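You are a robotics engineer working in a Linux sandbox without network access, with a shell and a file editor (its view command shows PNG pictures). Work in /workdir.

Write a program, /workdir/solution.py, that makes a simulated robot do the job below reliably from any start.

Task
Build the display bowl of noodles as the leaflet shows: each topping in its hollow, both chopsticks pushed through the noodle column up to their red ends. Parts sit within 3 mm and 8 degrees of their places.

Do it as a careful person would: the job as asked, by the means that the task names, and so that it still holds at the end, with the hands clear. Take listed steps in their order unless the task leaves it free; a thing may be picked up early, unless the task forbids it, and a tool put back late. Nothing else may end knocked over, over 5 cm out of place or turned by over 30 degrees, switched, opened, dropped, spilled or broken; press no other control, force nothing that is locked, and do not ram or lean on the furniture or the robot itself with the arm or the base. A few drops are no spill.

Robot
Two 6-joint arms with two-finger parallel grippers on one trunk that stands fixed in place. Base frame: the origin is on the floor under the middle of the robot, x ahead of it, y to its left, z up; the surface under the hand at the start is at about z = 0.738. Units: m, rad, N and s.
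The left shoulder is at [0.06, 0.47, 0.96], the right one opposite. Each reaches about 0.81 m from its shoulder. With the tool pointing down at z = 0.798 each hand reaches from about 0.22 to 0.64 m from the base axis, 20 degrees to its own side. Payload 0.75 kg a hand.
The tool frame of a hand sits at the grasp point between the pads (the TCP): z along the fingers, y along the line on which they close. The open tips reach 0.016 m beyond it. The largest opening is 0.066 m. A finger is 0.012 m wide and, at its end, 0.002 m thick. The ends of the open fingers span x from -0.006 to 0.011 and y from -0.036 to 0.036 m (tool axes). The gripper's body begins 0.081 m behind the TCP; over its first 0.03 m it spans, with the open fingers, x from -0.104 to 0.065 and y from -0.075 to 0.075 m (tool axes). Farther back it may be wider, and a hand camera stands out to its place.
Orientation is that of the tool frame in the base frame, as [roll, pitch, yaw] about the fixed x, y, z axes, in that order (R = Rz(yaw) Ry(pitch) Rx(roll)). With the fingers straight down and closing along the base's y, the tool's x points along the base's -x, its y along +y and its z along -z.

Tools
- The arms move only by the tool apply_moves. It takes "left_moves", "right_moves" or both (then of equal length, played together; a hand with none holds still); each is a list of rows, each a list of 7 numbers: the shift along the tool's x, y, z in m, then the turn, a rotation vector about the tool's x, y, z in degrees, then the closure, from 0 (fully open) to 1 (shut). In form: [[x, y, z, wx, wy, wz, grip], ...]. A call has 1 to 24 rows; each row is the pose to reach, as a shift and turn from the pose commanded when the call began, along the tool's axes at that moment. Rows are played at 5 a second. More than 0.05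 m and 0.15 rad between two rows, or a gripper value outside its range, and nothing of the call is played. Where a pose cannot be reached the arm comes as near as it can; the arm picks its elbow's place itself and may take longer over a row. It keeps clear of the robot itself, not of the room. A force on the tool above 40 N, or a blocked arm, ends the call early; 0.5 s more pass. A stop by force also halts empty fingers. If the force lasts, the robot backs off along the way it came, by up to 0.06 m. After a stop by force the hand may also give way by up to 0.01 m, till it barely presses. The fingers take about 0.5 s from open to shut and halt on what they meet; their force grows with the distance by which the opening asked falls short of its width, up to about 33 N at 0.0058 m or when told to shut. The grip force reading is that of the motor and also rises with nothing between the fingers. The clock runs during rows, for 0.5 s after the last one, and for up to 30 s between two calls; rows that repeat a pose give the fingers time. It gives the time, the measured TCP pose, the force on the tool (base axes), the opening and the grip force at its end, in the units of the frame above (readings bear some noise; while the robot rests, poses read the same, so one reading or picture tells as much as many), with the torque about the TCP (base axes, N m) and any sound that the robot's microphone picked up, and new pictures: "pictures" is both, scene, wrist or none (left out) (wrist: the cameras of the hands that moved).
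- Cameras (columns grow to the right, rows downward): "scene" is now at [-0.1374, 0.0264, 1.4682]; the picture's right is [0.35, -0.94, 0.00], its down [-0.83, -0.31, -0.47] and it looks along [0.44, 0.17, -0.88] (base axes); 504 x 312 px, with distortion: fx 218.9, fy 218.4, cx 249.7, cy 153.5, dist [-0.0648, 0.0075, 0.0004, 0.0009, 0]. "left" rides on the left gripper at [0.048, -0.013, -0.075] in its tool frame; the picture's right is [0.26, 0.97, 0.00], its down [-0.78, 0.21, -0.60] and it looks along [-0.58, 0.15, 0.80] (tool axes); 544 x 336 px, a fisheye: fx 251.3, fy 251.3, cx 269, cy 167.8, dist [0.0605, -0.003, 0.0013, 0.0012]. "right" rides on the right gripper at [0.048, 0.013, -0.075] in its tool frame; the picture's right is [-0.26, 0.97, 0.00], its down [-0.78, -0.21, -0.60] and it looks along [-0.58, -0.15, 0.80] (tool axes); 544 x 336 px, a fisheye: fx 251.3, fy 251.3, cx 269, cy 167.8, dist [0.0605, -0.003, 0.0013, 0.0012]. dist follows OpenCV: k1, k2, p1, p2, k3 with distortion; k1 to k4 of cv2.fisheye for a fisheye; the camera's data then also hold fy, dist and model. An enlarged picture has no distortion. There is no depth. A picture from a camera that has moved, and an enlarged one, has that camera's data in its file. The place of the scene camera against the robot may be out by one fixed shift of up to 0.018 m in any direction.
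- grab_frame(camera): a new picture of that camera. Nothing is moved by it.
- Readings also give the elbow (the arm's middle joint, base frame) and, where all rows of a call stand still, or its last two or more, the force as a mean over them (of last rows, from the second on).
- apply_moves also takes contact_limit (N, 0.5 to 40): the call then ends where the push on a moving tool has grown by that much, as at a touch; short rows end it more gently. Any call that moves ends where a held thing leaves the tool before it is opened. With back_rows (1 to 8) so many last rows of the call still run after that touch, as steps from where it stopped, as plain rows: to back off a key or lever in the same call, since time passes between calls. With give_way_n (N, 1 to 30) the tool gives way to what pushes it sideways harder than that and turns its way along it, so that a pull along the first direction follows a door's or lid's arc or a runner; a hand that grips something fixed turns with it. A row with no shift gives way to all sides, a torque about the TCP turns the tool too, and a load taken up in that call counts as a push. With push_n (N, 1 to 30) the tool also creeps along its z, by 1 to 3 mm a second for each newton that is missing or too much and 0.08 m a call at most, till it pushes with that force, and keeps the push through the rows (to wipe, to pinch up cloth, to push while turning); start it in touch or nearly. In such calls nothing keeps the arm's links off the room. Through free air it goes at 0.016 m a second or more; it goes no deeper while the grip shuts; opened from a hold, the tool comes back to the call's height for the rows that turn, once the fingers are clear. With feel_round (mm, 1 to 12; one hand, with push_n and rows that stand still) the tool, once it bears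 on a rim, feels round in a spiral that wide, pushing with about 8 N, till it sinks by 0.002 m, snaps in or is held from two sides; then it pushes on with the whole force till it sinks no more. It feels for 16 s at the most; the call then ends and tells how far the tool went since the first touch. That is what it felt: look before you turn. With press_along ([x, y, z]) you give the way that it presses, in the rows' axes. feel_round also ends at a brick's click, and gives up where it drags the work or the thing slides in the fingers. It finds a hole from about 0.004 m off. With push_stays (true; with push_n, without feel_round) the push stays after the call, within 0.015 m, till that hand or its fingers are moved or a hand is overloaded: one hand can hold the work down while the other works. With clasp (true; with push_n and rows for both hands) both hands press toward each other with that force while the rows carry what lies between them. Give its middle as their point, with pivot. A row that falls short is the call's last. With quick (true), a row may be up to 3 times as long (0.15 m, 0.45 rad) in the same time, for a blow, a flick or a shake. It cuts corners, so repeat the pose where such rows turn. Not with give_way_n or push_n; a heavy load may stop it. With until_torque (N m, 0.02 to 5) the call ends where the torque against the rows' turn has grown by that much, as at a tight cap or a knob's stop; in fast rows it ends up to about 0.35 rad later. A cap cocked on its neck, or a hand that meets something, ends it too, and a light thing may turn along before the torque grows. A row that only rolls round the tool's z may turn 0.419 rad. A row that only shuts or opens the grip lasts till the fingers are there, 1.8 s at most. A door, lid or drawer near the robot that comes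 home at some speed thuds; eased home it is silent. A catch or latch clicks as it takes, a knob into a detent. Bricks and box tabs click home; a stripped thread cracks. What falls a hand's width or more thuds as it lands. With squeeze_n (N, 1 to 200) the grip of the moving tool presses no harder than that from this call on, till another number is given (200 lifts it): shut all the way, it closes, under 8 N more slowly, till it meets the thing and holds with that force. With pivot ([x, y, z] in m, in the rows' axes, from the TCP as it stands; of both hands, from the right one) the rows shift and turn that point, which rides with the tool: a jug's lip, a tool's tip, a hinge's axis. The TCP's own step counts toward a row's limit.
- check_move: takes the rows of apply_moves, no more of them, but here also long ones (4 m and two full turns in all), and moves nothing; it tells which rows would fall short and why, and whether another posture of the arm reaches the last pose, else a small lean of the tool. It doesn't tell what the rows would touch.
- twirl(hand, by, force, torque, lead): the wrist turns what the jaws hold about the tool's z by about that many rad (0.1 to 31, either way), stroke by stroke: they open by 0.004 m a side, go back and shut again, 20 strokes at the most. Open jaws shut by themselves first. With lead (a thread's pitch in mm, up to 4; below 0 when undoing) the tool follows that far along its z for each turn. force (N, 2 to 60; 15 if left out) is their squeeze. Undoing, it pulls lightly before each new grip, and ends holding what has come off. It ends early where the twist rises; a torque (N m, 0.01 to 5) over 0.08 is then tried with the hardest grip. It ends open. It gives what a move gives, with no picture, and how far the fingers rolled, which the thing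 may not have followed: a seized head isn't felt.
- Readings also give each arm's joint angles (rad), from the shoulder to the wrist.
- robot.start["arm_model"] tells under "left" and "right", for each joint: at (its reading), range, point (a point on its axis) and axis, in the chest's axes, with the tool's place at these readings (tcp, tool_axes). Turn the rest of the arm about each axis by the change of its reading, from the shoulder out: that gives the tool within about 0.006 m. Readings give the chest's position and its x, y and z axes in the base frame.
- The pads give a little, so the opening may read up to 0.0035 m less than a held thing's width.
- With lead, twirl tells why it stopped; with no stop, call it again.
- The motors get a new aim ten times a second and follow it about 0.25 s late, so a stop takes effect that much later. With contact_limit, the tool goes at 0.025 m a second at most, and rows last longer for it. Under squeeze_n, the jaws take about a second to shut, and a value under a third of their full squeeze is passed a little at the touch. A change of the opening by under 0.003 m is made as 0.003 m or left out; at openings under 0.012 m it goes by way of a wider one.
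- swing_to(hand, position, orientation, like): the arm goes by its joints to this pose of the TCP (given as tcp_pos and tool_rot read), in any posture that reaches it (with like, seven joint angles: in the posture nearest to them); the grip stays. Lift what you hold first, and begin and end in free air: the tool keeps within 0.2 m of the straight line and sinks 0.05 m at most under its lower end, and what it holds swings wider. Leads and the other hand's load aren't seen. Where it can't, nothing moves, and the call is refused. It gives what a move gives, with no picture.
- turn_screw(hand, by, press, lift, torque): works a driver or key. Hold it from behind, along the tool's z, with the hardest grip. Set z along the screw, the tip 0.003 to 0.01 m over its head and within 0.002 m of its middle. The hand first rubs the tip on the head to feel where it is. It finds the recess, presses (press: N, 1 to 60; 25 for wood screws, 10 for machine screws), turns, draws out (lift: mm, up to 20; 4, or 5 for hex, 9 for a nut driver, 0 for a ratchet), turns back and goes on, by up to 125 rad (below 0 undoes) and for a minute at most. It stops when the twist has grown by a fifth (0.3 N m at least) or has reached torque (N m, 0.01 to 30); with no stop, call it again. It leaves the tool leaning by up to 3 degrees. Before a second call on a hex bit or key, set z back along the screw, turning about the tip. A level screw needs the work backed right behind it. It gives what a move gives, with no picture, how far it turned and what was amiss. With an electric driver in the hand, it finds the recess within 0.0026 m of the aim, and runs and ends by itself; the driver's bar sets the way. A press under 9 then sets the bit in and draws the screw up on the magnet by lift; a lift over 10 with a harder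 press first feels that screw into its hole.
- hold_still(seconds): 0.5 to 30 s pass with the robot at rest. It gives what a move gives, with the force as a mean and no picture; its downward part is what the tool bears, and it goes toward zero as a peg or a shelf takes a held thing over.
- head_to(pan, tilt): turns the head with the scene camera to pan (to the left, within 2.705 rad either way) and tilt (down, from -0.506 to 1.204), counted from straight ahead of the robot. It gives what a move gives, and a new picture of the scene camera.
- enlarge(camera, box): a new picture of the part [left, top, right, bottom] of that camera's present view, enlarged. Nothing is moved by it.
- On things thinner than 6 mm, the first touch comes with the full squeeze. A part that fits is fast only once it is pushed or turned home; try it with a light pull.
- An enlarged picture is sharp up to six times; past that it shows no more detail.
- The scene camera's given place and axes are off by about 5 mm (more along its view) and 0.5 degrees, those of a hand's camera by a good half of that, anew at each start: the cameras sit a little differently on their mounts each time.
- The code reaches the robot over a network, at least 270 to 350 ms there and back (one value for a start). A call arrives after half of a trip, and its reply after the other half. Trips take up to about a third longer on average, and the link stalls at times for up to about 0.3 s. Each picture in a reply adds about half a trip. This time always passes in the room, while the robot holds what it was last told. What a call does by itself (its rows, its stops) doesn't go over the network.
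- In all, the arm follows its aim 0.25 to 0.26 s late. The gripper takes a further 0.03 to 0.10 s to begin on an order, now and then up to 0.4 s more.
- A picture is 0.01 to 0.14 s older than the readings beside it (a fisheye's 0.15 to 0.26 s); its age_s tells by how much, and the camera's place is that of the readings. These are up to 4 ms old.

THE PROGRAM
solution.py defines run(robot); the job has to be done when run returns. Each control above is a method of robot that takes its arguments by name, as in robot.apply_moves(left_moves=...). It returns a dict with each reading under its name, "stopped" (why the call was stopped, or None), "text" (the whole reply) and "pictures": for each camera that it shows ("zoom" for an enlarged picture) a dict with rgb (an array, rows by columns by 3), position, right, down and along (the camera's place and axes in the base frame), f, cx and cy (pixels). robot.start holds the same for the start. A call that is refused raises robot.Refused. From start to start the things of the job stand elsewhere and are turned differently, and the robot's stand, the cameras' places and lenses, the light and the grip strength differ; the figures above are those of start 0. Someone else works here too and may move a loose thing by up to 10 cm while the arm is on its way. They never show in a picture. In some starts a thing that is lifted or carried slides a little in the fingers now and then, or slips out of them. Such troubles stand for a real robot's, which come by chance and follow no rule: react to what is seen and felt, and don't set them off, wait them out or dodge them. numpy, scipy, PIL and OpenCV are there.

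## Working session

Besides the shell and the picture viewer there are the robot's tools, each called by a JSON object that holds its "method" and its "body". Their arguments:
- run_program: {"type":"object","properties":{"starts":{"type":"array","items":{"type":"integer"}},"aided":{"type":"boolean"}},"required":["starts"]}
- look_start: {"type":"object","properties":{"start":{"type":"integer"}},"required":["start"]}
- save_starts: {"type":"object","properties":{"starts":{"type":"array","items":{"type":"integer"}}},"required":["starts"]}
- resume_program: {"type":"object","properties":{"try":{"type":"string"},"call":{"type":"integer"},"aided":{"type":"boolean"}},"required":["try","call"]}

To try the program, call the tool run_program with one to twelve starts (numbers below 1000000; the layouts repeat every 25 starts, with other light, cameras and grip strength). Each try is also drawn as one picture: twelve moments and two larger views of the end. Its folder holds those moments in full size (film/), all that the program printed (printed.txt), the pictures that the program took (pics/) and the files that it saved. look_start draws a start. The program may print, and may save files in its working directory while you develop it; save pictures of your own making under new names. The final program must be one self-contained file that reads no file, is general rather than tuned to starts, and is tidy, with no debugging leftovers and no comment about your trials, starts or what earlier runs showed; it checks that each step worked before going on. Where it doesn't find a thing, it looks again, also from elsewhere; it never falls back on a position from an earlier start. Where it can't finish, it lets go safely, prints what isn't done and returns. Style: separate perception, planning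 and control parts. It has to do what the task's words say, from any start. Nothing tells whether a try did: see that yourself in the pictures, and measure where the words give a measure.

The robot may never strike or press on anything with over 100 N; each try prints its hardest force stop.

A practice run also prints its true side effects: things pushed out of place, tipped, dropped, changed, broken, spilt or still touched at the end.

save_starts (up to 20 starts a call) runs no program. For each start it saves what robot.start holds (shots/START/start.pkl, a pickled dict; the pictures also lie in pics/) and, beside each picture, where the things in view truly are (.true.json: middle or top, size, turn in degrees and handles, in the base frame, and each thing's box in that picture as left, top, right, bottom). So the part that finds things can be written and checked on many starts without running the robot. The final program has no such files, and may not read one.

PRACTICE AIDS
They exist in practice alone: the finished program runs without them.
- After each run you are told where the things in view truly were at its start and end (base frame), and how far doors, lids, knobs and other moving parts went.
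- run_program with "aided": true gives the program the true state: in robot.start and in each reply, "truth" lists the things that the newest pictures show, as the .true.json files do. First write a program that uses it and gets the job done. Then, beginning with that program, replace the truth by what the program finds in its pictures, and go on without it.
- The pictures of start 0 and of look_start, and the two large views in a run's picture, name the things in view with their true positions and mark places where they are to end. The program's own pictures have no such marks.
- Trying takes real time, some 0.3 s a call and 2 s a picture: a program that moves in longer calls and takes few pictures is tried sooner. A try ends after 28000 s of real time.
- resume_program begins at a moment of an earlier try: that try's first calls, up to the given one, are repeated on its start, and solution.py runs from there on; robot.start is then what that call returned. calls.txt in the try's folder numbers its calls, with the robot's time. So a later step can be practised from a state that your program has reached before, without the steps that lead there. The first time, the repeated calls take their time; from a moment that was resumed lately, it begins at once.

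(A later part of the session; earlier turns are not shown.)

```bash
cd /workdir && cat src/34_*.py src/36_*.py src/38_*.py
```

```text
# ======================================================================================
# Perception: the bowl
# ======================================================================================

def flat_grid(half, step):
    """Points of a square grid in the plane z = 0; rows run along y and columns along x."""
    run = np.arange(-round(half / step), round(half / step) + 1) * step
    return np.stack([*np.meshgrid(run, run), np.zeros((len(run), len(run)))], -1)


def flat_picture(view, pose, half, step):
    """A view laid flat on the plane z = 0 of a pose, and where it shows that plane."""
    pixels = view.project(moved(pose, flat_grid(half, step)))
    blur = 0.45 * step / view.pixel_size(pose[:3, 3])
    return view.colours(pixels, round(blur, 1) if blur > 0.6 else 0), view.framed(pixels)


def hollows_picture(half, step):
    """Where the bowl has hollows, on the grid of flat_picture."""
    picture = np.zeros(flat_grid(half, step).shape[:2], np.uint8)
    for each in HOLLOWS:
        corners = (each.outline * MM / step + round(half / step)) * 16
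        cv2.fillConvexPoly(picture, np.round(corners).astype(np.int32), 255, cv2.LINE_AA, 4)
    return picture / np.float32(255)


def match_turned(picture, pattern, step, yaws):
    """The best score, and the pose in a flat picture, of a pattern tried at many yaws."""
    middle = (len(pattern) - 1) / 2
    found = []
    for yaw in yaws:
        turned = cv2.warpAffine(pattern, cv2.getRotationMatrix2D((middle, middle), -yaw / DEG, 1), pattern.shape)
        _, score, _, corner = cv2.minMaxLoc(cv2.matchTemplate(picture, turned, cv2.TM_CCORR_NORMED))
        found.append((score, flat_pose(*(np.array(corner) + middle - (len(picture) - 1) / 2) * step, 0, yaw)))
    return max(found, key=lambda pair: pair[0])


def fine_detail(image, valid, low, high):
    """An image without its grain and its shading, with even contrast; zero where not valid."""
    weight = valid.astype(np.float32)

    def mean(values, sigma):
        return cv2.GaussianBlur(values * weight, (0, 0), sigma) / (cv2.GaussianBlur(weight, (0, 0), sigma) + 1e-4)

    detail = mean(image, low) - mean(image, high)
    return weight * detail / np.sqrt(mean(detail ** 2, 2 * high) + 9.0)


def spot_empty_bowl(view, height):
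    """The rough pose of the bowl, by the dark hollows in its surface."""
    step, middle = 3 * MM, flat_pose(0.47, 0, height, 0)
    picture, valid = flat_picture(view, middle, 0.5, step)
    inside = length(flat_grid(BOWL_RADIUS, step)) < BOWL_RADIUS - 3 * MM
    pattern = fine_detail(-100 * hollows_picture(BOWL_RADIUS, step), inside, 1.0, 8)
    detail = fine_detail(picture[..., 0], valid, 1.0, 8) + np.float32(0.05)
    score, pose = match_turned(detail, pattern, step, np.arange(0, 360, 4) * DEG)
    return Fit(middle @ pose, score)


def fit_empty_bowl(views, rough):
    """The exact pose of the bowl, by the edges of its hollows."""
    leeway = np.r_[np.full(3, 20 * MM), 1 * DEG, 1 * DEG, 5 * DEG]
    fit = fit_edges(views, BOWL, rough, leeway, 7 * MM)
    return fit_edges(views, BOWL, fit.pose, leeway, 2 * MM)


class Noodles:
    """The pattern on the bowl's surface as a map, by which any camera can place the bowl."""
    HALF = 128 * MM
    STAGES = ((1.0 * MM, 20), (0.4 * MM, 14))

    def __init__(self, views, bowl):
        self.maps = []
        for step, _ in self.STAGES:
            layers = [self.flatten(view, bowl, step) for view in views]
            count = np.maximum(sum(valid for _, valid in layers), 1)
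            self.maps.append((sum(detail for detail, _ in layers) / count).astype(np.float32))

    def flatten(self, view, bowl, step, covered=None, beyond=0.0):
        half = self.HALF + beyond
        picture, valid = flat_picture(view, bowl, half, step)
        if not beyond:
            valid &= length(flat_grid(half, step)) < NOODLE_RADIUS
        if step < 0.5 * MM:
            valid &= cv2.dilate(hollows_picture(half, step), np.ones((3, 3))) < 0.01
        if covered is not None:
            hidden = covered(view, moved(bowl, flat_grid(half, 2 * MM))).astype(np.float32)
            valid &= cv2.resize(hidden, valid.shape) < 0.01
        green = picture[..., 1]
        return fine_detail(green, valid, max(0.8, 0.5 * MM / step), 2.5 * MM / step + 1).astype(np.float32), valid

    def matches(self, view, bowl, stage, reach, covered):
        """Spots on the map, and the pixels at which the view shows them."""
        step, size = self.STAGES[stage]
        known, span = self.maps[stage], int(np.ceil(reach / step)) + 1
        seen, valid = self.flatten(view, bowl, step, covered, span * step if stage == 0 else 0.0)
        if stage:
            seen, valid = np.pad(seen, span), np.pad(valid, span)
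        spots, shifts = [], []
        for row, column in itertools.product(range(size, len(known) - size, size), repeat=2):
            patch = known[row - size:row + size + 1, column - size:column + size + 1]
            window = np.s_[row - size:row + size + 2 * span + 1, column - size:column + size + 2 * span + 1]
            if (patch != 0).mean() < 0.6 or valid[window].mean() < (0.5 if stage else 0.2):
                continue
            scores = cv2.matchTemplate(seen[window] + np.float32(0.01), patch, cv2.TM_CCORR_NORMED)
            _, best, _, (x, y) = cv2.minMaxLoc(scores)
            if best < (0.65 if stage else 0.5) or not 0 < min(x, y) <= max(x, y) < 2 * span:
                continue
            slope_y, slope_x = np.gradient(scores[y - 1:y + 2, x - 1:x + 2])
            cross = (slope_x[2, 1] - slope_x[0, 1]) / 2
            bend = np.array([[scores[y, x - 1] + scores[y, x + 1] - 2 * best, cross],
                             [cross, scores[y - 1, x] + scores[y + 1, x] - 2 * best]])
            fraction = -np.linalg.solve(bend - 1e-6 * np.eye(2), [slope_x[1, 1], slope_y[1, 1]])
            if np.abs(fraction).max() < 1:
                spots.append((np.array([column, row]) - (len(known) - 1) / 2) * step)
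                shifts.append((np.array([x, y]) - span + fraction) * step)
        return np.reshape(spots, (-1, 2)), np.reshape(shifts, (-1, 2))

    def locate(self, view, bowl, leeway, reach=3 * MM, covered=None):
        """The bowl's pose from a guess; the support is the number of spots that agree."""
        prior, agreed, spread = bowl, 0, None
        rounds = [(0, reach, 3 * MM), (0, 6 * MM, 1.2 * MM)] * (reach > 4 * MM)
        for stage, span, slack in rounds + [(1, 3.5 * MM, 0.8 * MM), (1, 1.2 * MM, 0.35 * MM)]:
            spots, shifts = self.matches(view, bowl, stage, span, covered)
            if len(spots) < 5:
                return Fit(prior, 0)
            _, good = cv2.estimateAffinePartial2D(spots / MM, (spots + shifts) / MM, ransacReprojThreshold=slack / MM)
            good = good.ravel() > 0
            if good.sum() < 5:
                return Fit(prior, 0)
            spots, shown, guess = at_height(spots, 0), moved(bowl, at_height(spots + shifts, 0)), bowl
            if stage:
                good[:] = True

            def misses(step):
                pose = guess @ step_pose(step)
                apart = np.cross(unit(moved(pose, spots[good]) - view.eye), shown[good] - view.eye)
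                return np.r_[apart.ravel() / (0.4 * slack), step_between(prior, pose) / leeway]

            result = least_squares(misses, np.zeros(6), loss='cauchy', x_scale=[MM] * 3 + [DEG] * 3, max_nfev=20)
            bowl = guess @ step_pose(result.x)
            agreed = int((length(result.fun[:-6].reshape(-1, 3)) < 2).sum())
            spread = np.linalg.inv(result.jac.T @ result.jac + 1e-9 * np.eye(6))
        return Fit(bowl, agreed, spread)

    def spot(self, view, near, reach):
        """The rough pose of the bowl, turned any way, within a reach of where it was."""
        step = self.STAGES[0][0]
        seen, _ = self.flatten(view, near, step, beyond=reach)
        score, pose = match_turned(seen + np.float32(0.05), self.maps[0], step, np.arange(0, 360, 2) * DEG)
        return Fit(near @ pose, score)


# ======================================================================================
# Perception: the table and what lies on it
# ======================================================================================

def disc(radius):
    return cv2.getStructuringElement(cv2.MORPH_ELLIPSE, (2 * radius + 1, 2 * radius + 1))


def regions(mask, least):
    """The connected parts of a mask that have at least so many pixels."""
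    _, labels, stats, _ = cv2.connectedComponentsWithStats(mask.astype(np.uint8), connectivity=4)
    return [labels == label for label in np.flatnonzero(stats[1:, cv2.CC_STAT_AREA] >= least) + 1]


def inside_by(outline, points):
    """How far points lie inside an anticlockwise convex outline."""
    normals = outward(outline)
    return ((outline * normals).sum(1) - np.asarray(points)[..., :2] @ normals.T).min(-1)


def tone_of(colours):
    """Colours as red against green, green against blue, and lightness, all on a log scale."""
    red, green, blue = np.moveaxis(np.log(colours + 10), -1, 0)
    return np.stack([red - green, green - blue, (red + green) / 2], -1)


class TableMap:
    """A view laid flat on the table, a millimetre to the pixel, and where it shows bare table."""
    CORNER = np.array([0.16, -0.72])
    SIZE = (700, 1440)

    def __init__(self, view, height, surely_table):
        self.view, self.height = view, height
        self.points = self.place(np.stack(np.meshgrid(*map(np.arange, self.SIZE)), -1))
        coarse = self.points[::4, ::4]
        pixels = view.project(self.points)
        self.picture = view.colours(pixels, 0.6, True)
        self.valid = (view.framed(pixels) & (self.picture.max(-1) > 2)
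                      & (cv2.resize(view.blocked(coarse, 4 * MM).astype(np.float32), self.SIZE) == 0))
        light = np.log(cv2.GaussianBlur(self.picture, (0, 0), 1.0) + 20)
        slope = np.sqrt(sum((cv2.Sobel(light, -1, *way) ** 2).sum(-1) for way in ((1, 0), (0, 1)))) / 8
        tint = light - light.mean(-1, keepdims=True)
        sample = self.valid & (inside_by(surely_table, self.points) > 0)
        if sample.sum() < 3000:
            raise Trouble('the table is not in view')
        plain = self.valid & (slope < 0.012 + 3 * np.median(slope[sample]))
        plain &= length(tint - np.median(tint[sample & plain], 0)) < 0.07
        plain = cv2.morphologyEx(plain.astype(np.uint8), cv2.MORPH_OPEN, disc(3))
        self.bare = np.any([np.zeros_like(sample)] + [each for each in regions(plain, 2000)
                                                      if (each & sample).sum() > 1000], 0)
        weight = self.bare[::4, ::4, None].astype(np.float32)
        total = cv2.GaussianBlur(np.dstack([self.picture[::4, ::4] * weight, weight]), (0, 0), 14)
        total += 1e-4 * total.mean((0, 1)) + 1e-12
        self.ground = cv2.resize(total[..., :3] / total[..., 3:], self.SIZE)
        self.tone = tone_of(np.median(self.picture[self.bare], 0)) * [1, 1, 0]

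    def place(self, cells):
        flat = self.CORNER + np.asarray(cells) * MM
        return np.concatenate([flat, np.full(flat.shape[:-1] + (1,), self.height)], -1)

    def cells(self, points):
        """The cells at which the view shows points that lie above the table."""
        eye = self.view.eye
        flat = eye + (points - eye) * ((self.height - eye[2]) / np.minimum(points[..., 2] - eye[2], -MM))[..., None]
        return np.clip(np.round((flat[..., :2] - self.CORNER) / MM), -4000, 4000).astype(np.int32)

    def shadow(self, solids, margin=0):
        """Where the view shows solids."""
        mask = np.zeros(self.bare.shape, np.uint8)
        for solid, pose in solids:
            outline = cv2.convexHull(self.cells(moved(pose, solid.corners)))
            cv2.fillConvexPoly(mask, outline, 1)
            if margin:
                cv2.polylines(mask, [outline], True, 1, 2 * margin)
        return mask > 0

    def outline(self, mask):
        """The convex outline of a mask, on the table."""
        corners = cv2.approxPolyDP(cv2.convexHull(cv2.findNonZero(mask.astype(np.uint8))), 2.0, True)
        return self.place(corners[:, 0])[:, :2]


TONES = {
    FISH: (0.09, 0.0, 0.1), BAMBOO: (0.28, 0.58, 0.08), EGG: (0.1, 0.28, 0.1), PORK: (0.15, 0.15, -0.06),
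    CORN: (0.27, 1.4, 0.04), ONION: (-0.33, 0.65, -0.28), MUSHROOM: (0.17, 0.14, -0.52), BUTTER: (0.06, 0.3, 0.26),
    SEAWEED: (0.0, 0.26, -1.1), COLUMN: (0.16, 0.72, 0.05), CHOPSTICK: (1.1, 0.35, -0.5),
    RACK: (0.17, 0.27, 0.07), REST: (0.23, 0.32, 0.05)}
FLAT_AXES = np.eye(3)[:2]
ON_TABLE = np.array([10 * MM, 10 * MM, 1 * MM, 0.3 * DEG, 0.3 * DEG, 20 * DEG])


def lying_poses(kind, height, step):
    """The poses in which a kind may stand, at the table's origin, with its rim moved by a step."""
    count = max(2, round(2 * np.pi / kind.looks * kind.radius / step))
    return [flat_pose(0, 0, height + kind.rest, k * 2 * np.pi / kind.looks / count) for k in range(count)]


class Finder:
    """Finds things on the table: by their colour and outline first, and then by their edges."""

    def __init__(self, chart, scene):
        self.chart, self.scene = chart, scene
        board = [thing for thing in scene.loose if thing.kind is LEAFLET]
        self.shown = chart.valid & ~chart.shadow(scene.solids(board), 1)
        self.behind = chart.shadow([each for thing in board for each in thing.solids], 3)
        self.behind |= inside_by(scene.top, chart.points) < 0
        self.colours = np.maximum(chart.picture / chart.ground, 0)
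        tone = tone_of(150 * self.colours) - tone_of(np.full(3, 150))
        shade = (length(tone[..., :2]) < 0.06) & (tone[..., 2] > -0.7) & (tone[..., 2] < 0.03)
        self.filled = cv2.morphologyEx((~chart.bare & ~shade).astype(np.uint8), cv2.MORPH_CLOSE, disc(2)) > 0
        self.filled &= self.shown

    def cells(self, points, shifts):
        cells = self.chart.cells(points + shifts[:, None])
        return np.clip(cells, 0, np.array(self.chart.SIZE) - 1) @ [1, self.chart.SIZE[0]]

    def look_at(self, kind, pose, shifts):
        """The mean tone of a kind at many shifts, and the shares of it that are filled and shown."""
        cells = self.cells(moved(pose, kind.shape.filling), shifts)
        shown = self.shown.ravel()[cells]
        count = np.maximum(shown.sum(1), 1)
        mean = np.einsum('sn,snk->sk', shown.astype(np.float32), self.colours.reshape(-1, 3)[cells]) / count[:, None]
        tone = tone_of(150 * mean) - tone_of(np.full(3, 150)) + self.scene.tone
        return tone, self.filled.ravel()[cells].sum(1) / count, shown.mean(1)

    def likeness(self, kind, pose, shifts):
        """How well a kind's colour and outline suit the picture at many shifts."""
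        tone, filled, shown = self.look_at(kind, pose, shifts)
        wanted = np.array(TONES[kind])
        off = (tone - wanted) / (np.array([0.1, 0.11, 0.22]) + np.array([0.2, 0.35, 0.1]) * length(wanted))
        around = moved(pose, kind.shape.middle + at_height(ring(kind.shape.radius + 7 * MM), 0))
        crowded = self.filled.ravel()[self.cells(around, shifts)].mean(1) * (kind in TOPPINGS)
        return np.exp(-0.5 * (off ** 2).sum(1)) * filled ** 3 * np.clip(2.5 * shown - 0.9, 0, 1) * (1 - 0.9 * crowded)

    def candidates(self, kind, count):
        """The best fits, with their scores, near the spots that look most like a kind."""
        stride = int(np.clip(np.ptp(kind.outline, axis=0).min() / 6, 3, 8))
        chosen = (self.filled & ~self.behind)[::stride, ::stride]
        spots = self.chart.points[::stride, ::stride][chosen]
        if not len(spots):
            return []
        eye = self.chart.view.eye
        poses = lying_poses(kind, self.scene.table, 9 * MM + kind.radius / 20)
        middles = [moved(pose, kind.shape.filling.mean(0) * [1, 1, 0.6]) for pose in poses]
        shifts = [eye + (spots - eye) * (eye[2] - at[2]) / (eye[2] - self.scene.table) - at for at in middles]
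        scores = np.array([self.likeness(kind, *each) for each in zip(poses, shifts)])
        found = []
        while len(found) < count and scores.max() > 0.1:
            best, spot = np.unravel_index(scores.argmax(), scores.shape)
            near = length(spots - spots[spot]) < np.clip(1.2 * kind.radius, 20 * MM, 40 * MM)
            likely = np.flatnonzero(scores[:, near].max(1) > 0.45 * scores[best, spot])
            starts = [shifted(poses[k], np.average(shifts[k][near], 0, scores[k, near] ** 8)) for k in likely]
            found.append(self.refined(kind, starts))
            covered = self.chart.shadow(found[-1][1].solids, 6)[::stride, ::stride][chosen]
            scores[:, near | covered] = 0
        return found

    def refined(self, kind, starts):
        view, shape = self.chart.view, kind.shape
        hidden = in_the_way(self.scene.solids(), view.eye, moved(starts[0], shape.middle), shape.radius + 30 * MM)
        if kind not in TOPPINGS:
            turns = [flat_pose(0, 0, 0, k * (3.3 * MM / kind.radius + 0.017)) for k in (-1, 0, 1)]
            starts = [start @ pose_of(shape.middle) @ each @ pose_of(-shape.middle) for start in starts for each in turns]
        shifts = shift_grid(6 * MM + 0.25 * min(shape.radius, 50 * MM), 1.5 * MM, FLAT_AXES)
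        fit = search_edges(view, shape, starts, shifts, 1.2 * MM, ON_TABLE, hidden, 2 if kind in TOPPINGS else 3)
        own = [(solid, fit.pose) for solid in shape.solids]
        around = self.chart.shadow(own, 7) & ~self.chart.shadow(own, 3) & self.shown
        clear = 1 - self.filled[around].sum() / (around.sum() + 1) * (kind in TOPPINGS)
        score = fit.support * self.likeness(kind, fit.pose, np.zeros((1, 3)))[0] ** 0.2 * (0.6 + 0.4 * clear)
        return score, Thing(kind, fit.pose)

    def find(self):
        """Adds the missing things to the scene: the tall and the large first, and the surest first."""
        holders, standing = (RACK, REST), (COLUMN, SEAWEED, CHOPSTICK)
        for kinds, least in ((standing, 0.5), (holders, 0.45), (TOPPINGS, 0.55), (KINDS, 0.45), (KINDS + holders, 0.36)):
            found = [each for kind in kinds if self.scene.missing(kind) > 0
                     for each in self.candidates(kind, self.scene.missing(kind) + 4)]
            for score, thing in sorted(found, key=lambda pair: -pair[0]):
                shadow = self.chart.shadow(thing.solids)
                if score > least and self.scene.missing(thing.kind) > 0 and self.filled[shadow].mean() > 0.3:
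                    self.scene.loose.append(thing)
                    self.shown &= ~self.chart.shadow(thing.solids, 1)
                    self.filled &= self.shown


# ======================================================================================
# Perception: taking pictures with the head and with the hands
# ======================================================================================

def box_around(whole, points, aspect, least):
    """The box of a given aspect, within a view, that shows points."""
    pixels = whole.project(points)
    low, high = pixels.min(0), pixels.max(0)
    width = min(max(high[0] - low[0], (high[1] - low[1]) * aspect, least), whole.size[0], whole.size[1] * aspect)
    size = np.array([width, width / aspect]).astype(int)
    corner = np.clip((low + high - size) / 2, 0, whole.size - size).astype(int)
    return [*corner.tolist(), *(corner + size).tolist()]


def bounds(shape, pose, margin):
    return moved(pose, box_corners(shape.corners.min(0) - margin, shape.corners.max(0) + margin))


def across_sight(view, point):
    """Two axes across the line of sight to a point."""
    first = unit(np.cross(point - view.eye, view.pose[:3, 1]))
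    return np.array([first, unit(np.cross(point - view.eye, first))])


def fingertips(opening, signs=(1, -1)):
    return Shape([finger(sign, opening, FINGER_SECTIONS[:2]) for sign in signs])


def fit_fingertips(view, opening):
    """Where a view in the tool frame shows the fingertips; the support is that of the worse one."""
    def root(pose):
        return lambda _, points: moved(inverse(pose), points)[:, 2] < -11 * MM

    starts = [pose_of(unit(PAD - view.eye) * deeper * MM) for deeper in range(-14, 15, 2)]
    shifts = shift_grid(10 * MM, 0.7 * MM, across_sight(view, PAD))
    start = max(starts, key=lambda pose: edge_scores(view, fingertips(opening), pose, shifts, 0.6 * MM, root(pose)).max())
    leeway = np.r_[np.full(3, 3 * MM), np.full(3, 0.3 * DEG)]
    pose = search_edges(view, fingertips(opening), [start], shifts, 0.6 * MM, leeway, root(start)).pose
    return Fit(pose, min(agreement(view, fingertips(opening, [sign]), pose, root(pose)) for sign in (1, -1)))


class Head:
    """Looks over the table with the head camera, which stays where it is first turned."""
    ASPECT = 126 / 78
    BOWL_LEEWAY = np.r_[50 * MM, 50 * MM, 0.5 * MM, 0.1 * DEG, 0.1 * DEG, 10 * DEG]

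    def __init__(self, robot):
        self.robot = robot
        robot.head_to(pan=0.0, tilt=0.85)
        robot.hold_still(seconds=0.5)
        self.pose = None
        self.noodles = None

    def whole(self):
        return View(self.robot.grab_frame(camera='scene')['pictures']['scene'], self.pose)

    def enlarged(self, box):
        return self.robot.enlarge(camera='scene', box=box)['pictures']['zoom']

    def first_look(self):
        """Finds the empty bowl, levels the camera by it and maps its surface; gives the scene."""
        whole = self.whole()
        rough = spot_empty_bowl(whole, 0.81).pose
        halves = [rough[:3, 3] + at_height(rectangle(0.16, 0.26) + [x, 0], 0) for x in (-0.05, 0.05)]
        views = [View(self.enlarged(box_around(whole, half, self.ASPECT, 60)), whole.pose) for half in halves]
        fit = fit_empty_bowl(views, rough)
        if fit.support < 0.3:
            raise Trouble('the bowl is not to be seen')
        self.noodles = Noodles(views, fit.pose)
        bowl = flat_pose(*fit.pose[:3, 3], yaw_of(fit.pose))
        self.pose = bowl @ inverse(fit.pose) @ whole.pose
        return Scene(bowl[2, 3] - SURFACE_HEIGHT, bowl)

    def table_view(self, whole, table):
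        """A sharp view of all the table within the arms' reach."""
        tiles = []
        for near, far, side, high in ((0.17, 0.46, 0.66, 0.02), (0.42, 0.78, 0.62, 0.13)):
            pixels = whole.project(box_corners((near, -side, table), (far, side, table + high)))
            low, high = np.maximum(pixels.min(0), 0), np.minimum(pixels.max(0), whole.size)
            height = max(78, high[1] - low[1] - 10)
            width = height * self.ASPECT
            top = np.clip((low[1] + high[1] - height) / 2, 0, whole.size[1] - height)
            for left in np.linspace(low[0], high[0] - width, int(np.ceil((high[0] - low[0] - 8) / (width - 8)))):
                tiles.append(self.enlarged([int(left), int(top), int(left + width), int(top + height)]))
        return mosaic(whole, tiles)

    def survey(self, scene):
        """Finds the table's outline, the leaflet and all things that the head can see."""
        whole = self.whole()
        view = self.table_view(whole, scene.table)
        chart = TableMap(view, scene.table, rectangle(0.3, 0.7) + [0.47, scene.bowl[1, 3]])
        if scene.top is None:
            scene.top, scene.tone = chart.outline(chart.bare), chart.tone
            poses = [flat_pose(0.78, scene.bowl[1, 3], scene.table, yaw * DEG) for yaw in range(-20, 21, 4)]
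            leeway = np.r_[20 * MM, 20 * MM, 1 * MM, 0.1 * DEG, 0.1 * DEG, 6 * DEG]
            board = search_edges(whole, LEAFLET.shape, poses, shift_grid(0.24, 8 * MM, FLAT_AXES), 5 * MM, leeway)
            scene.loose.append(Thing(LEAFLET, board.pose))
        Finder(chart, scene).find()


class HandEye:
    """Looks at things with a hand's camera."""

    def __init__(self, robot, arm):
        self.robot, self.arm = robot, arm
        self.lens = robot.start['pictures'][arm.side]

    def look(self, points, least=70):
        """An enlarged view of points."""
        model = self.arm.model
        pose = model.camera(self.arm.joints)
        picture = self.robot.enlarge(camera=self.arm.side, box=box_around(View(self.lens, pose), points, 1.0, least))
        back = inverse(model.mount)
        blockers = [Hull(moved(back, hull.corners)) for hull in fingers(self.arm.opening)]
        return View(picture['pictures']['zoom'], pose, blockers)

    def find_fingers(self):
        """Corrects the camera's place on the hand by where it shows the fingertips."""
        model, opening = self.arm.model, self.arm.opening
        view = self.look(bounds(fingertips(opening), self.arm.tool, 9 * MM))
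        view.pose, view.blockers = model.mount, []
        fit = fit_fingertips(view, opening)
        if fit.support > 0.65:
            model.mount = inverse(fit.pose) @ model.mount
        return fit.support > 0.65

    def sighting(self, view, seen, known, error):
        return Sighting(self.arm.side, self.arm.joints, inverse(view.pose) @ seen, known, np.array(error))

    def find_bowl(self, view, noodles, scene, reach, held=()):
        """The bowl's pose by its noodles, or None."""
        solids = [each for thing in scene.in_bowl() + list(held) for each in thing.solids]
        hidden = in_the_way(solids, view.eye, scene.bowl[:3, 3], BOWL_RADIUS)
        leeway = np.r_[np.full(3, reach), np.full(3, 1 * DEG + 1.5 * reach)]
        fit = noodles.locate(view, scene.bowl, leeway, reach, lambda _, points: hidden(view, points) | view.blocked(points))
        return fit if fit.support >= 8 else None

    def find_standing(self, view, thing, scene, reach):
        """The fit of a thing that stands within a reach of where it is thought to be."""
        kind, shape = thing.kind, thing.kind.shape
        hidden = in_the_way(scene.solids([thing]), view.eye, thing.middle, shape.radius + reach)
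        leeway = np.r_[reach, reach, 4 * MM, 0.7 * DEG, 0.7 * DEG, 15 * DEG]
        step = 2.5 * MM / kind.radius
        turns = [thing.pose @ pose_of(shape.middle) @ flat_pose(0, 0, 0, k * step) @ pose_of(-shape.middle) for k in (-1, 0, 1)]
        starts = [shifted(pose, unit(thing.middle - view.eye) * deeper) for pose in turns for deeper in (-6 * MM, 0, 6 * MM)]
        across = across_sight(view, thing.middle)
        fit = search_edges(view, shape, starts, shift_grid(reach, 1 * MM, across), 0.8 * MM, leeway, hidden)
        if kind in TOPPINGS:
            yaws = np.arange(0, 2 * np.pi / kind.looks, 1.2 * MM / kind.radius)
            turned = search_edges(view, shape, [fit.pose @ flat_pose(0, 0, 0, yaw) for yaw in yaws],
                                  shift_grid(1.5 * MM, 0.5 * MM, across), 0.4 * MM, leeway, hidden)
            fit = max(fit, turned, key=lambda each: each.support)
        return fit

    def find_held(self, view, kind, pose, reach):
        """The fit of a part between the fingers, where it can shift along the pads and swivel."""
        tool = self.arm.tool
        pad = tool @ pose_of(PAD)
        swivels = np.arange(-2, 3) * min(reach / kind.shape.radius, 0.12) * (reach > 2 * MM)
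        starts = [pad @ pose_of(rotation=about(1, angle)) @ inverse(pad) @ pose for angle in np.unique(swivels)]
        leeway = np.r_[np.full(3, reach), 2 * DEG, 2 * DEG, 2 * DEG]
        return search_edges(view, kind.shape, starts, shift_grid(reach, 0.7 * MM, tool[:3, [0, 2]].T), 0.6 * MM, leeway)
```

```bash
cd /workdir && cat src/40_*.py src/42_*.py src/50_*.py src/60_*.py
```

```text
# ======================================================================================
# Planning: room to move in
# ======================================================================================

class Relief:
    """The heights of solids on a square grid, with each solid widened by a margin."""

    def __init__(self, solids, floor, middle, half, step, margin):
        self.corner, self.step = np.asarray(middle)[:2] - half, step
        run = np.arange(int(2 * half / step) + 1) * step
        self.heights = np.full((len(run), len(run)), float(floor))
        for solid, pose in solids:
            corners = moved(pose, solid.corners)
            low = np.clip((corners.min(0)[:2] - margin - self.corner) / step, 0, len(run)).astype(int)
            high = np.clip((corners.max(0)[:2] + margin - self.corner) / step + 2, 0, len(run)).astype(int)
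            if (high <= low).any():
                continue
            planes = solid.planes @ inverse(pose)
            x, y = self.corner[0] + run[low[0]:high[0], None, None], self.corner[1] + run[low[1]:high[1], None]
            room = margin * length(planes[:, :2]) - planes[:, 3] - x * planes[:, 0] - y * planes[:, 1]
            up = planes[:, 2] > -1e-6
            top = (room[..., up] / np.maximum(planes[up, 2], 1e-6)).min(-1)
            bottom = (room[..., ~up] / planes[~up, 2]).max(-1)
            window = self.heights[low[0]:high[0], low[1]:high[1]]
            np.maximum(window, np.where(top > bottom, np.minimum(top, corners[:, 2].max()), floor), out=window)

    def lift(self, poses, points):
        """How far points that ride with each of many poses have to rise to clear the solids."""
        placed = points @ np.swapaxes(poses[..., :3, :3], -1, -2) + poses[..., None, :3, 3]
        cells = np.clip((placed[..., :2] - self.corner) / self.step + 0.5, 0, len(self.heights) - 1).astype(int)
        return (self.heights[cells[..., 0], cells[..., 1]] - placed[..., 2]).max(-1)


def table_relief(scene, margin, without=()):
    return Relief(scene.solids(without), scene.table, (0.4, 0.0), 0.9, 4 * MM, margin)


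@lru_cache(maxsize=None)
def fingertip_points(opening_in_mm):
    return skin(fingers(opening_in_mm * MM)[::2], 3.5 * MM)


@lru_cache(maxsize=None)
def hand_points(side, opening_in_mm):
    return skin(fingers(opening_in_mm * MM)[1::2] + hand_body(side), 18 * MM)


def travel_path(model, start, goal, relief, points, gap):
    """Joint angles that take the points up, over all that is in the way, and down to a goal."""
    end = model.joints(goal)
    share = np.linspace(0, 1, 60)
    tools = model.tool(start + (end - start) * share[:, None])
    direct = tools[0, 2, 3] + (tools[-1, 2, 3] - tools[0, 2, 3]) * share
    heights = np.maximum(tools[:, 2, 3] + relief.lift(tools, points) + gap, direct)
    heights = np.minimum(np.maximum.accumulate(heights), np.maximum.accumulate(heights[::-1])[::-1])
    run = np.r_[0, np.cumsum(length(np.diff(tools[:, :2, 3], axis=0)))]
    heights = (heights - 0.8 * np.maximum(np.abs(run[:, None] - run) - 20 * MM, 0)).max(1)
    heights = np.r_[np.linspace(direct[0], heights[0], 10), heights, np.linspace(heights[-1], direct[-1], 10)]
    tools = np.concatenate([tools[[0] * 10], tools, tools[[-1] * 10]])
    tools[:, 2, 3] = heights
    return np.clip(np.unwrap(model.joints(tools), axis=0), np.minimum(JOINT_LOW, start), np.maximum(JOINT_HIGH, start))


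def viewpoints(model, relief, target, gap):
    """Tool poses from which a hand's camera looks down at a target, the handiest first."""
    toward = target - SHOULDER[model.side]
    azimuth = np.arctan2(toward[1], toward[0])
    tools = []
    for aside, lean, roll, far in itertools.product((-0.9, 0, 0.9), (-0.45, -0.2, 0.05, 0.3), np.arange(-2.7, 2.8, 0.45),
                                                    (0.19, 0.24, 0.3, 0.37)):
        tool = tool_pose((0, 0, 0), azimuth + aside, lean, roll)
        camera = tool @ model.mount
        if camera[2, 2] < -0.62:
            tools.append((shifted(tool, target - far * camera[:3, 2] - camera[:3, 3]), 14 * far + 4 * camera[2, 2]))
    tools, costs = map(np.array, zip(*tools))
    costs += posture_costs(model, tools)
    points = np.vstack([hand_points(model.side, 66), fingertip_points(66)[::9]])
    costs[relief.lift(tools, points) > -gap] = np.inf
    order = np.argsort(costs)[:np.isfinite(costs).sum()]
    return tools[order], costs[order]


def varied_viewpoints(model, relief, target, count):
    """Viewpoints that differ as much as they can in each joint."""
    tools, costs = viewpoints(model, relief, target, 55 * MM)
    joints = model.joints(tools) * [2, 2, 2, 2, 2, 0.7]
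    chosen = [0] if len(tools) else []
    while 0 < len(chosen) < min(count, len(tools)):
        chosen.append(np.argmax(length(joints[:, None] - joints[chosen]).min(1) - 0.4 * costs))
    return tools[chosen]


# ======================================================================================
# Planning: which hand takes a part, and how
# ======================================================================================

HOVER = 40 * MM
PITCHES = np.arange(-50, 51, 10) * DEG
PLATFORM_EDGE = 0.215


@dataclass
class Hold:
    """The tool's pose in a part's frame, and the part's width between the fingers."""
    tool: np.ndarray
    width: float


@dataclass
class Transfer:
    side: str
    thing: Thing
    hold: Hold
    opening: float
    goal: np.ndarray
    seat: Seat
    cost: float


@lru_cache(maxsize=None)
def holds_of(kind):
    holds = []
    for direction, half_turn, pitch in itertools.product(kind.grips, (0, np.pi), PITCHES):
        rotation = about(2, direction + half_turn - np.pi / 2) @ about(1, np.pi + pitch)
        point = np.array([kind.grip_at[0], 0, kind.grip_at[1] + 4 * MM * abs(np.sin(pitch)) * (kind in TOPPINGS)])
        holds.append(Hold(pose_of(point, rotation) @ pose_of(-PAD), kind.width(direction)))
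    return holds


def release_opening(width):
    return max(width + 4 * MM, 13 * MM)


def posture_costs(model, tools):
    """How awkward tool poses are for an arm; infinite where it cannot take them."""
    joints = model.joints(tools)
    slack = np.minimum(joints - JOINT_LOW, JOINT_HIGH - joints)
    read = forward(model.side, joints)
    from_shoulder = length(read[..., :2, 3] - SHOULDER[model.side][:2])
    camera_down = -(tools[..., :3, :3] @ unit(PAD - model.mount[:3, 3]))[..., 2]
    costs = (np.clip(1 - slack / [0.3, 0.15, 0.5, 0.3, 0.25, 0.2], 0, 1) ** 2).sum(-1) * 3
    costs += 4 * (1 + tools[..., 2, 2]) + 3 * np.clip(0.85 - camera_down, 0, 1) + 0.3 * joints[..., 3] ** 2
    costs += np.clip((0.23 - from_shoulder) / 0.03, 0, 3) + np.clip((PLATFORM_EDGE + 0.01 - read[..., 0, 3]) / 0.02, 0, 2)
    return np.where(slack.min(-1) > 0.02, costs, np.inf)


class Planner:
    """Weighs the ways of moving parts, in the scene as it is known when the planner is made."""
    FINGER_MARGINS = (6 * MM, 3.5 * MM, 1.5 * MM)
    TIGHTNESS = np.array([0.0, 0.7, 2.5, np.inf])

    def __init__(self, scene, models):
        self.scene, self.models = scene, models
        self._reliefs = {}

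    def reliefs(self, thing, middle):
        key = (thing, *np.round(middle[:2], 3))
        if key not in self._reliefs:
            solids, floor = self.scene.solids([thing]), self.scene.table
            self._reliefs[key] = [Relief(solids, floor, middle, 0.26, 4 * MM, 9 * MM)] + [
                Relief(solids, floor, middle, 0.07, 1 * MM, margin) for margin in self.FINGER_MARGINS]
        return self._reliefs[key]

    def costs(self, side, thing, poses, holds, openings, approach):
        """The cost of each hold of a part at each of some poses that lie at one spot."""
        model = self.models[side]
        tools = np.asarray(poses)[:, None] @ np.array([hold.tool for hold in holds])
        costs = np.maximum(posture_costs(model, tools), 0.5 * posture_costs(model, shifted(tools, approach)))
        if np.isinf(costs).all():
            return costs
        coarse, *fine = self.reliefs(thing, (tools[..., :3, :3] @ PAD + tools[..., :3, 3]).mean((0, 1)))
        sizes = np.broadcast_to(np.round(np.asarray(openings) / MM).astype(int), costs.shape)
        for size in np.unique(sizes):
            chosen = (sizes == size) & np.isfinite(costs)
            _, first, back = np.unique(np.round(tools[chosen], 5) + 0.0, True, True, axis=0)
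            distinct = tools[chosen][first]
            touching = sum(relief.lift(distinct, fingertip_points(size)) > -1.5 * MM for relief in fine)
            low = np.clip(coarse.lift(distinct, hand_points(side, size)) / (12 * MM) + 1.4, 0, None)
            costs[chosen] += (self.TIGHTNESS[touching] + np.where(low < 1, low, np.inf))[back.ravel()]
        return costs

    def pick_costs(self, side, thing, pose):
        """The cost of each hold of a part that stands at a pose, and how far to open for it."""
        holds = holds_of(thing.kind)
        openings = np.array([[min(hold.width + more, FULL_OPENING) for hold in holds] for more in (16 * MM, 9 * MM)])
        costs = np.vstack([self.costs(side, thing, [pose], holds, each, UP * HOVER) for each in openings]) + [[0], [1]]
        return costs.min(0), openings[costs.argmin(0), np.arange(len(holds))]

    def place_costs(self, side, thing, poses, approach):
        holds = holds_of(thing.kind)
        return self.costs(side, thing, poses, holds, [release_opening(hold.width) for hold in holds], approach)

    def seat_costs(self, side, thing, seat):
        """The poses in which a part fills a seat, and the cost of each hold at each of them."""
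        home = self.scene.host_of(seat) @ seat.home
        poses = [home @ flat_pose(0, 0, 0, k * 2 * np.pi / seat.kind.turns) for k in range(seat.kind.turns)]
        return poses, self.place_costs(side, thing, poses, home[:3, :3] @ seat.way * (seat.depth + 20 * MM))

    def direct(self, thing, seats):
        """The ways of taking a part straight to one of some seats, the best for each hand and hold."""
        found, holds = [], holds_of(thing.kind)
        for side in SIDES:
            picks, openings = self.pick_costs(side, thing, thing.pose)
            for seat in seats if np.isfinite(picks).any() else []:
                poses, places = self.seat_costs(side, thing, seat)
                totals = picks + 1.5 * places.min(0)
                found += [Transfer(side, thing, holds[k], openings[k], poses[places[:, k].argmin()], seat, totals[k])
                          for k in np.flatnonzero(np.isfinite(totals))]
        return sorted(found, key=lambda transfer: transfer.cost)


# ======================================================================================
# Control: one arm
# ======================================================================================

def lag(side, joints, ways):
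    """How far the joints stay from their aim after moving the given ways, each from -1 to 1."""
    lever = weight_levers(side, joints)[..., 1:2]
    sag = np.array([0, 2, 8, 0, 0, 0]) + lever * [0, 51.5, 0, 0, 0, 0]
    friction = np.array([3, 5, 7, 4, 4, 4]) + lever * [0, 23.5, 0, 0, 0, 0]
    return (sag - ways * friction) / 1000


def park_pose(side):
    return tool_pose([0.25, -0.55 * MIRROR[side], 1.05], 0)


class Arm:
    """Moves an arm along paths of joint angles, ahead of its friction and sag."""
    ROW_SHIFT, ROW_TURN, ROWS = 40 * MM, 0.13, 22

    def __init__(self, robot, side):
        self.robot, self.side = robot, side
        self.model = ArmModel(side, inverse(read_tool(robot.start, side)) @ told_pose(robot.start['pictures'][side]))
        self.grip = 0.0
        self.ways = np.zeros(6)
        self.parked = True
        pose = park_pose(side)
        self.read(robot.swing_to(hand=side, position=pose[:3, 3].tolist(),
                                 orientation=Rotation.from_matrix(pose[:3, :3]).as_euler('xyz').tolist()))
        self.aim, self.wish = backward(side, pose), self.joints

    def read(self, reply):
        self.reply = reply
        self.joints = backward(self.side, read_tool(reply, self.side))
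        self.opening = reply[self.side + '_gripper_width']

    @property
    def tool(self):
        return self.model.tool(self.joints)

    def rows(self, aims):
        steps = inverse(forward(self.side, self.aim)) @ forward(self.side, aims)
        return np.c_[steps[:, :3, 3], turn_vector(steps) / DEG, np.full(len(aims), self.grip)].tolist()

    def play(self, aims, **options):
        """Plays aims for the joints as rows; gives what cut them short, if anything did."""
        reply = self.robot.apply_moves(**{self.side + '_moves': self.rows(np.array(aims))}, pictures='none', **options)
        self.read(reply)
        self.aim = aims[-1]
        cut = reply['stopped'] or next((key for key in reply if 'out of reach' in key), None)
        if cut:
            self.aim = self.wish = self.joints
            self.ways = np.zeros(6)
        return cut

    def follow(self, path, speed=1.0, free=True):
        """Moves along a path; in free air, where the joints come to rest tells where their aim is."""
        self.parked = False
        path = np.vstack([self.joints if free else self.wish, path])
        tools = forward(self.side, path)
        steps = inverse(tools[:-1]) @ tools[1:]
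        sizes = np.maximum(length(steps[:, :3, 3]) / (self.ROW_SHIFT - 8 * MM), length(turn_vector(steps)) / self.ROW_TURN)
        run = np.r_[0, np.cumsum(sizes / speed + 1e-9)]
        ends = np.linspace(0, run[-1], int(run[-1] / (self.ROWS - 3)) + 2)
        for begin, end in zip(ends, ends[1:]):
            count = int(np.ceil(end - begin)) + 2 * (end - begin > 0.5)
            pace = np.minimum(np.minimum(np.arange(count) + 1, count - np.arange(count)), 2.5)
            marks = np.r_[begin, begin + (end - begin) * np.cumsum(pace) / pace.sum()]
            points = np.array([np.interp(marks, run, angles) for angles in path.T]).T
            aims = []
            for before, point in zip(points, points[1:]):
                self.ways = np.clip(self.ways + (point - before) / 0.0008, -1, 1)
                aims.append(point - lag(self.side, point, self.ways))
            self.wish = points[-1]
            cut = self.play(self.spaced(aims))
            if cut:
                raise Halt(cut)
        if free:
            self.aim = self.aim + 0.8 * (self.joints - self.wish) * (np.abs(self.ways) == 1)

    def spaced(self, aims):
        """Aims with more of them put in where two lie too far apart for a row."""
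        spaced = [self.aim]
        for aim in aims:
            step = step_between(*forward(self.side, [spaced[-1], aim]))
            count = int(max(length(step[:3]) / 0.048, length(step[3:]) / 0.145)) + 1
            spaced += list(np.linspace(spaced[-1], aim, count + 1)[1:])
        return spaced[1:]

    def line(self, goals, speed=0.5, free=True):
        """Moves the tool in straight lines through goals."""
        goals = [self.tool if free else self.model.tool(self.wish)] + list(goals)
        tools = [blend(a, b, share) for a, b in zip(goals, goals[1:]) for share in np.linspace(0, 1, 9)[1:]]
        self.follow(self.model.joints(np.array(tools)), speed, free)

    def settle(self, goal, point, across=0.5 * MM, height=1.5 * MM, tries=4):
        """Brings a point that rides with the tool to where the goal has it.

        The wrist makes the last correction across, as its steps are the finest.
        """
        for _ in range(tries):
            miss = moved(goal, point) - moved(self.tool, point)
            if length(miss[:2]) < across and abs(miss[2]) < height:
                return True
            joints = self.model.joints(goal)
            if abs(miss[2]) < height and length(miss[:2]) < 3 * MM:
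                joints = self.by_wrist(goal, point)
            self.follow([np.where(np.abs(joints - self.joints) > 0.001, joints, self.joints)])
        return False

    def by_wrist(self, goal, point):
        """The joint angles at which the wrist alone has brought a point over its place."""
        def misses(wrist):
            tool = self.model.tool(np.r_[self.joints[:3], wrist])
            return np.r_[(moved(tool, point) - moved(goal, point))[:2] / MM, turn_vector(tool @ inverse(goal)) / (2 * DEG)]

        return np.r_[self.joints[:3], least_squares(misses, self.joints[3:]).x]

    def open_to(self, opening):
        self.grip = float(np.clip(1 - opening / FULL_OPENING, 0, 1))
        self.play([self.aim] * 2)

    def shut(self):
        self.grip = 1.0
        self.play([self.aim] * 3)


# ======================================================================================
# The job
# ======================================================================================

BOWL_ERROR = [0.6 * MM] * 3 + [0.2 * DEG] * 3
PART_ERROR = [2 * MM, 2 * MM, 2 * MM, 1.5 * DEG, 1.5 * DEG, 1e3]


class Job:
    def __init__(self, robot):
        self.robot = robot
        self.arms = {side: Arm(robot, side) for side in SIDES}
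        self.models = {side: arm.model for side, arm in self.arms.items()}
        self.eyes = {side: HandEye(robot, arm) for side, arm in self.arms.items()}
        self.head = Head(robot)
        self.scene = self.head.first_look()
        self.calibration = Calibration(self.models, self.head.pose[:3, 3])
        self.held = None

    def travel(self, side, goal, margin=14 * MM):
        """Takes a hand over all obstacles to a goal, once the other hand is out of the way."""
        for other in SIDES:
            if other != side:
                self.park(other)
        self.go(side, goal, margin)

    def go(self, side, goal, margin):
        arm = self.arms[side]
        size = round(arm.opening / MM)
        points = [hand_points(side, size), fingertip_points(size)[::5]]
        if self.held is not None:
            points.append(moved(self.held.pose, self.held.kind.shape.skin))
        arm.follow(travel_path(arm.model, arm.joints, goal, table_relief(self.scene, margin), np.vstack(points), margin))

    def park(self, side):
        if not self.arms[side].parked:
            self.go(side, park_pose(side), 25 * MM)
            self.arms[side].parked = True

    def calibrate(self, side):
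        """Looks at the bowl from several sides to learn an arm's errors."""
        eye, scene = self.eyes[side], self.scene
        fingers_found, reach = False, 45 * MM
        for goal in varied_viewpoints(eye.arm.model, table_relief(scene, 35 * MM), scene.bowl[:3, 3], 4):
            self.travel(side, goal, 45 * MM)
            fingers_found = fingers_found or eye.find_fingers()
            view = eye.look(moved(scene.bowl, at_height(ring(NOODLE_RADIUS), 0)))
            fit = eye.find_bowl(view, self.head.noodles, scene, reach)
            if fit is not None:
                self.calibration.add(eye.sighting(view, fit.pose, scene.bowl, BOWL_ERROR))
                reach = 25 * MM

    def sight(self, side, view, seen, known, error):
        """Lets a sighting improve the arm's model; gives what was seen as the new model has it."""
        sighting = self.eyes[side].sighting(view, seen, known, error)
        self.calibration.add(sighting)
        return self.models[side].camera(sighting.joints) @ sighting.in_camera

    def pick(self, transfer):
        thing, side = transfer.thing, transfer.side
        arm, eye = self.arms[side], self.eyes[side]
        arm.open_to(transfer.opening)
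        self.travel(side, shifted(thing.pose @ transfer.hold.tool, UP * HOVER))
        view = eye.look(bounds(thing.kind.shape, thing.pose, 14 * MM))
        fit = eye.find_standing(view, thing, self.scene, 16 * MM)
        if fit.support < 0.4:
            raise Trouble(f'the {thing.kind.name} is not where it was')
        seen = self.sight(side, view, fit.pose, thing.pose, PART_ERROR)
        thing.pose = flat_pose(*seen[:2, 3], thing.pose[2, 3], yaw_of(seen))
        choices = [each for each in Planner(self.scene, self.models).direct(thing, [transfer.seat]) if each.side == side]
        transfer = min(choices, key=lambda each: each.cost + 4 * length(turn_vector(seen @ each.hold.tool @ inverse(arm.tool))))
        grasp = shifted(thing.pose, UP * (seen[2, 3] - thing.pose[2, 3])) @ transfer.hold.tool
        arm.line([shifted(grasp, UP * 25 * MM)])
        arm.settle(shifted(grasp, UP * 25 * MM), PAD, 1.5 * MM, 5 * MM)
        arm.line([grasp], 0.3)
        arm.settle(grasp, PAD, 0.8 * MM, 1.3 * MM)
        short = (inverse(grasp) @ arm.tool)[:3, 3] * [1, 0, 1]
        arm.shut()
        if abs(arm.opening - transfer.hold.width + 1 * MM) > 3 * MM:
            raise Trouble(f'the fingers did not get the {thing.kind.name}')
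        self.scene.loose.remove(thing)
        self.held = Thing(thing.kind, inverse(transfer.hold.tool @ pose_of(short)))
        return transfer
```

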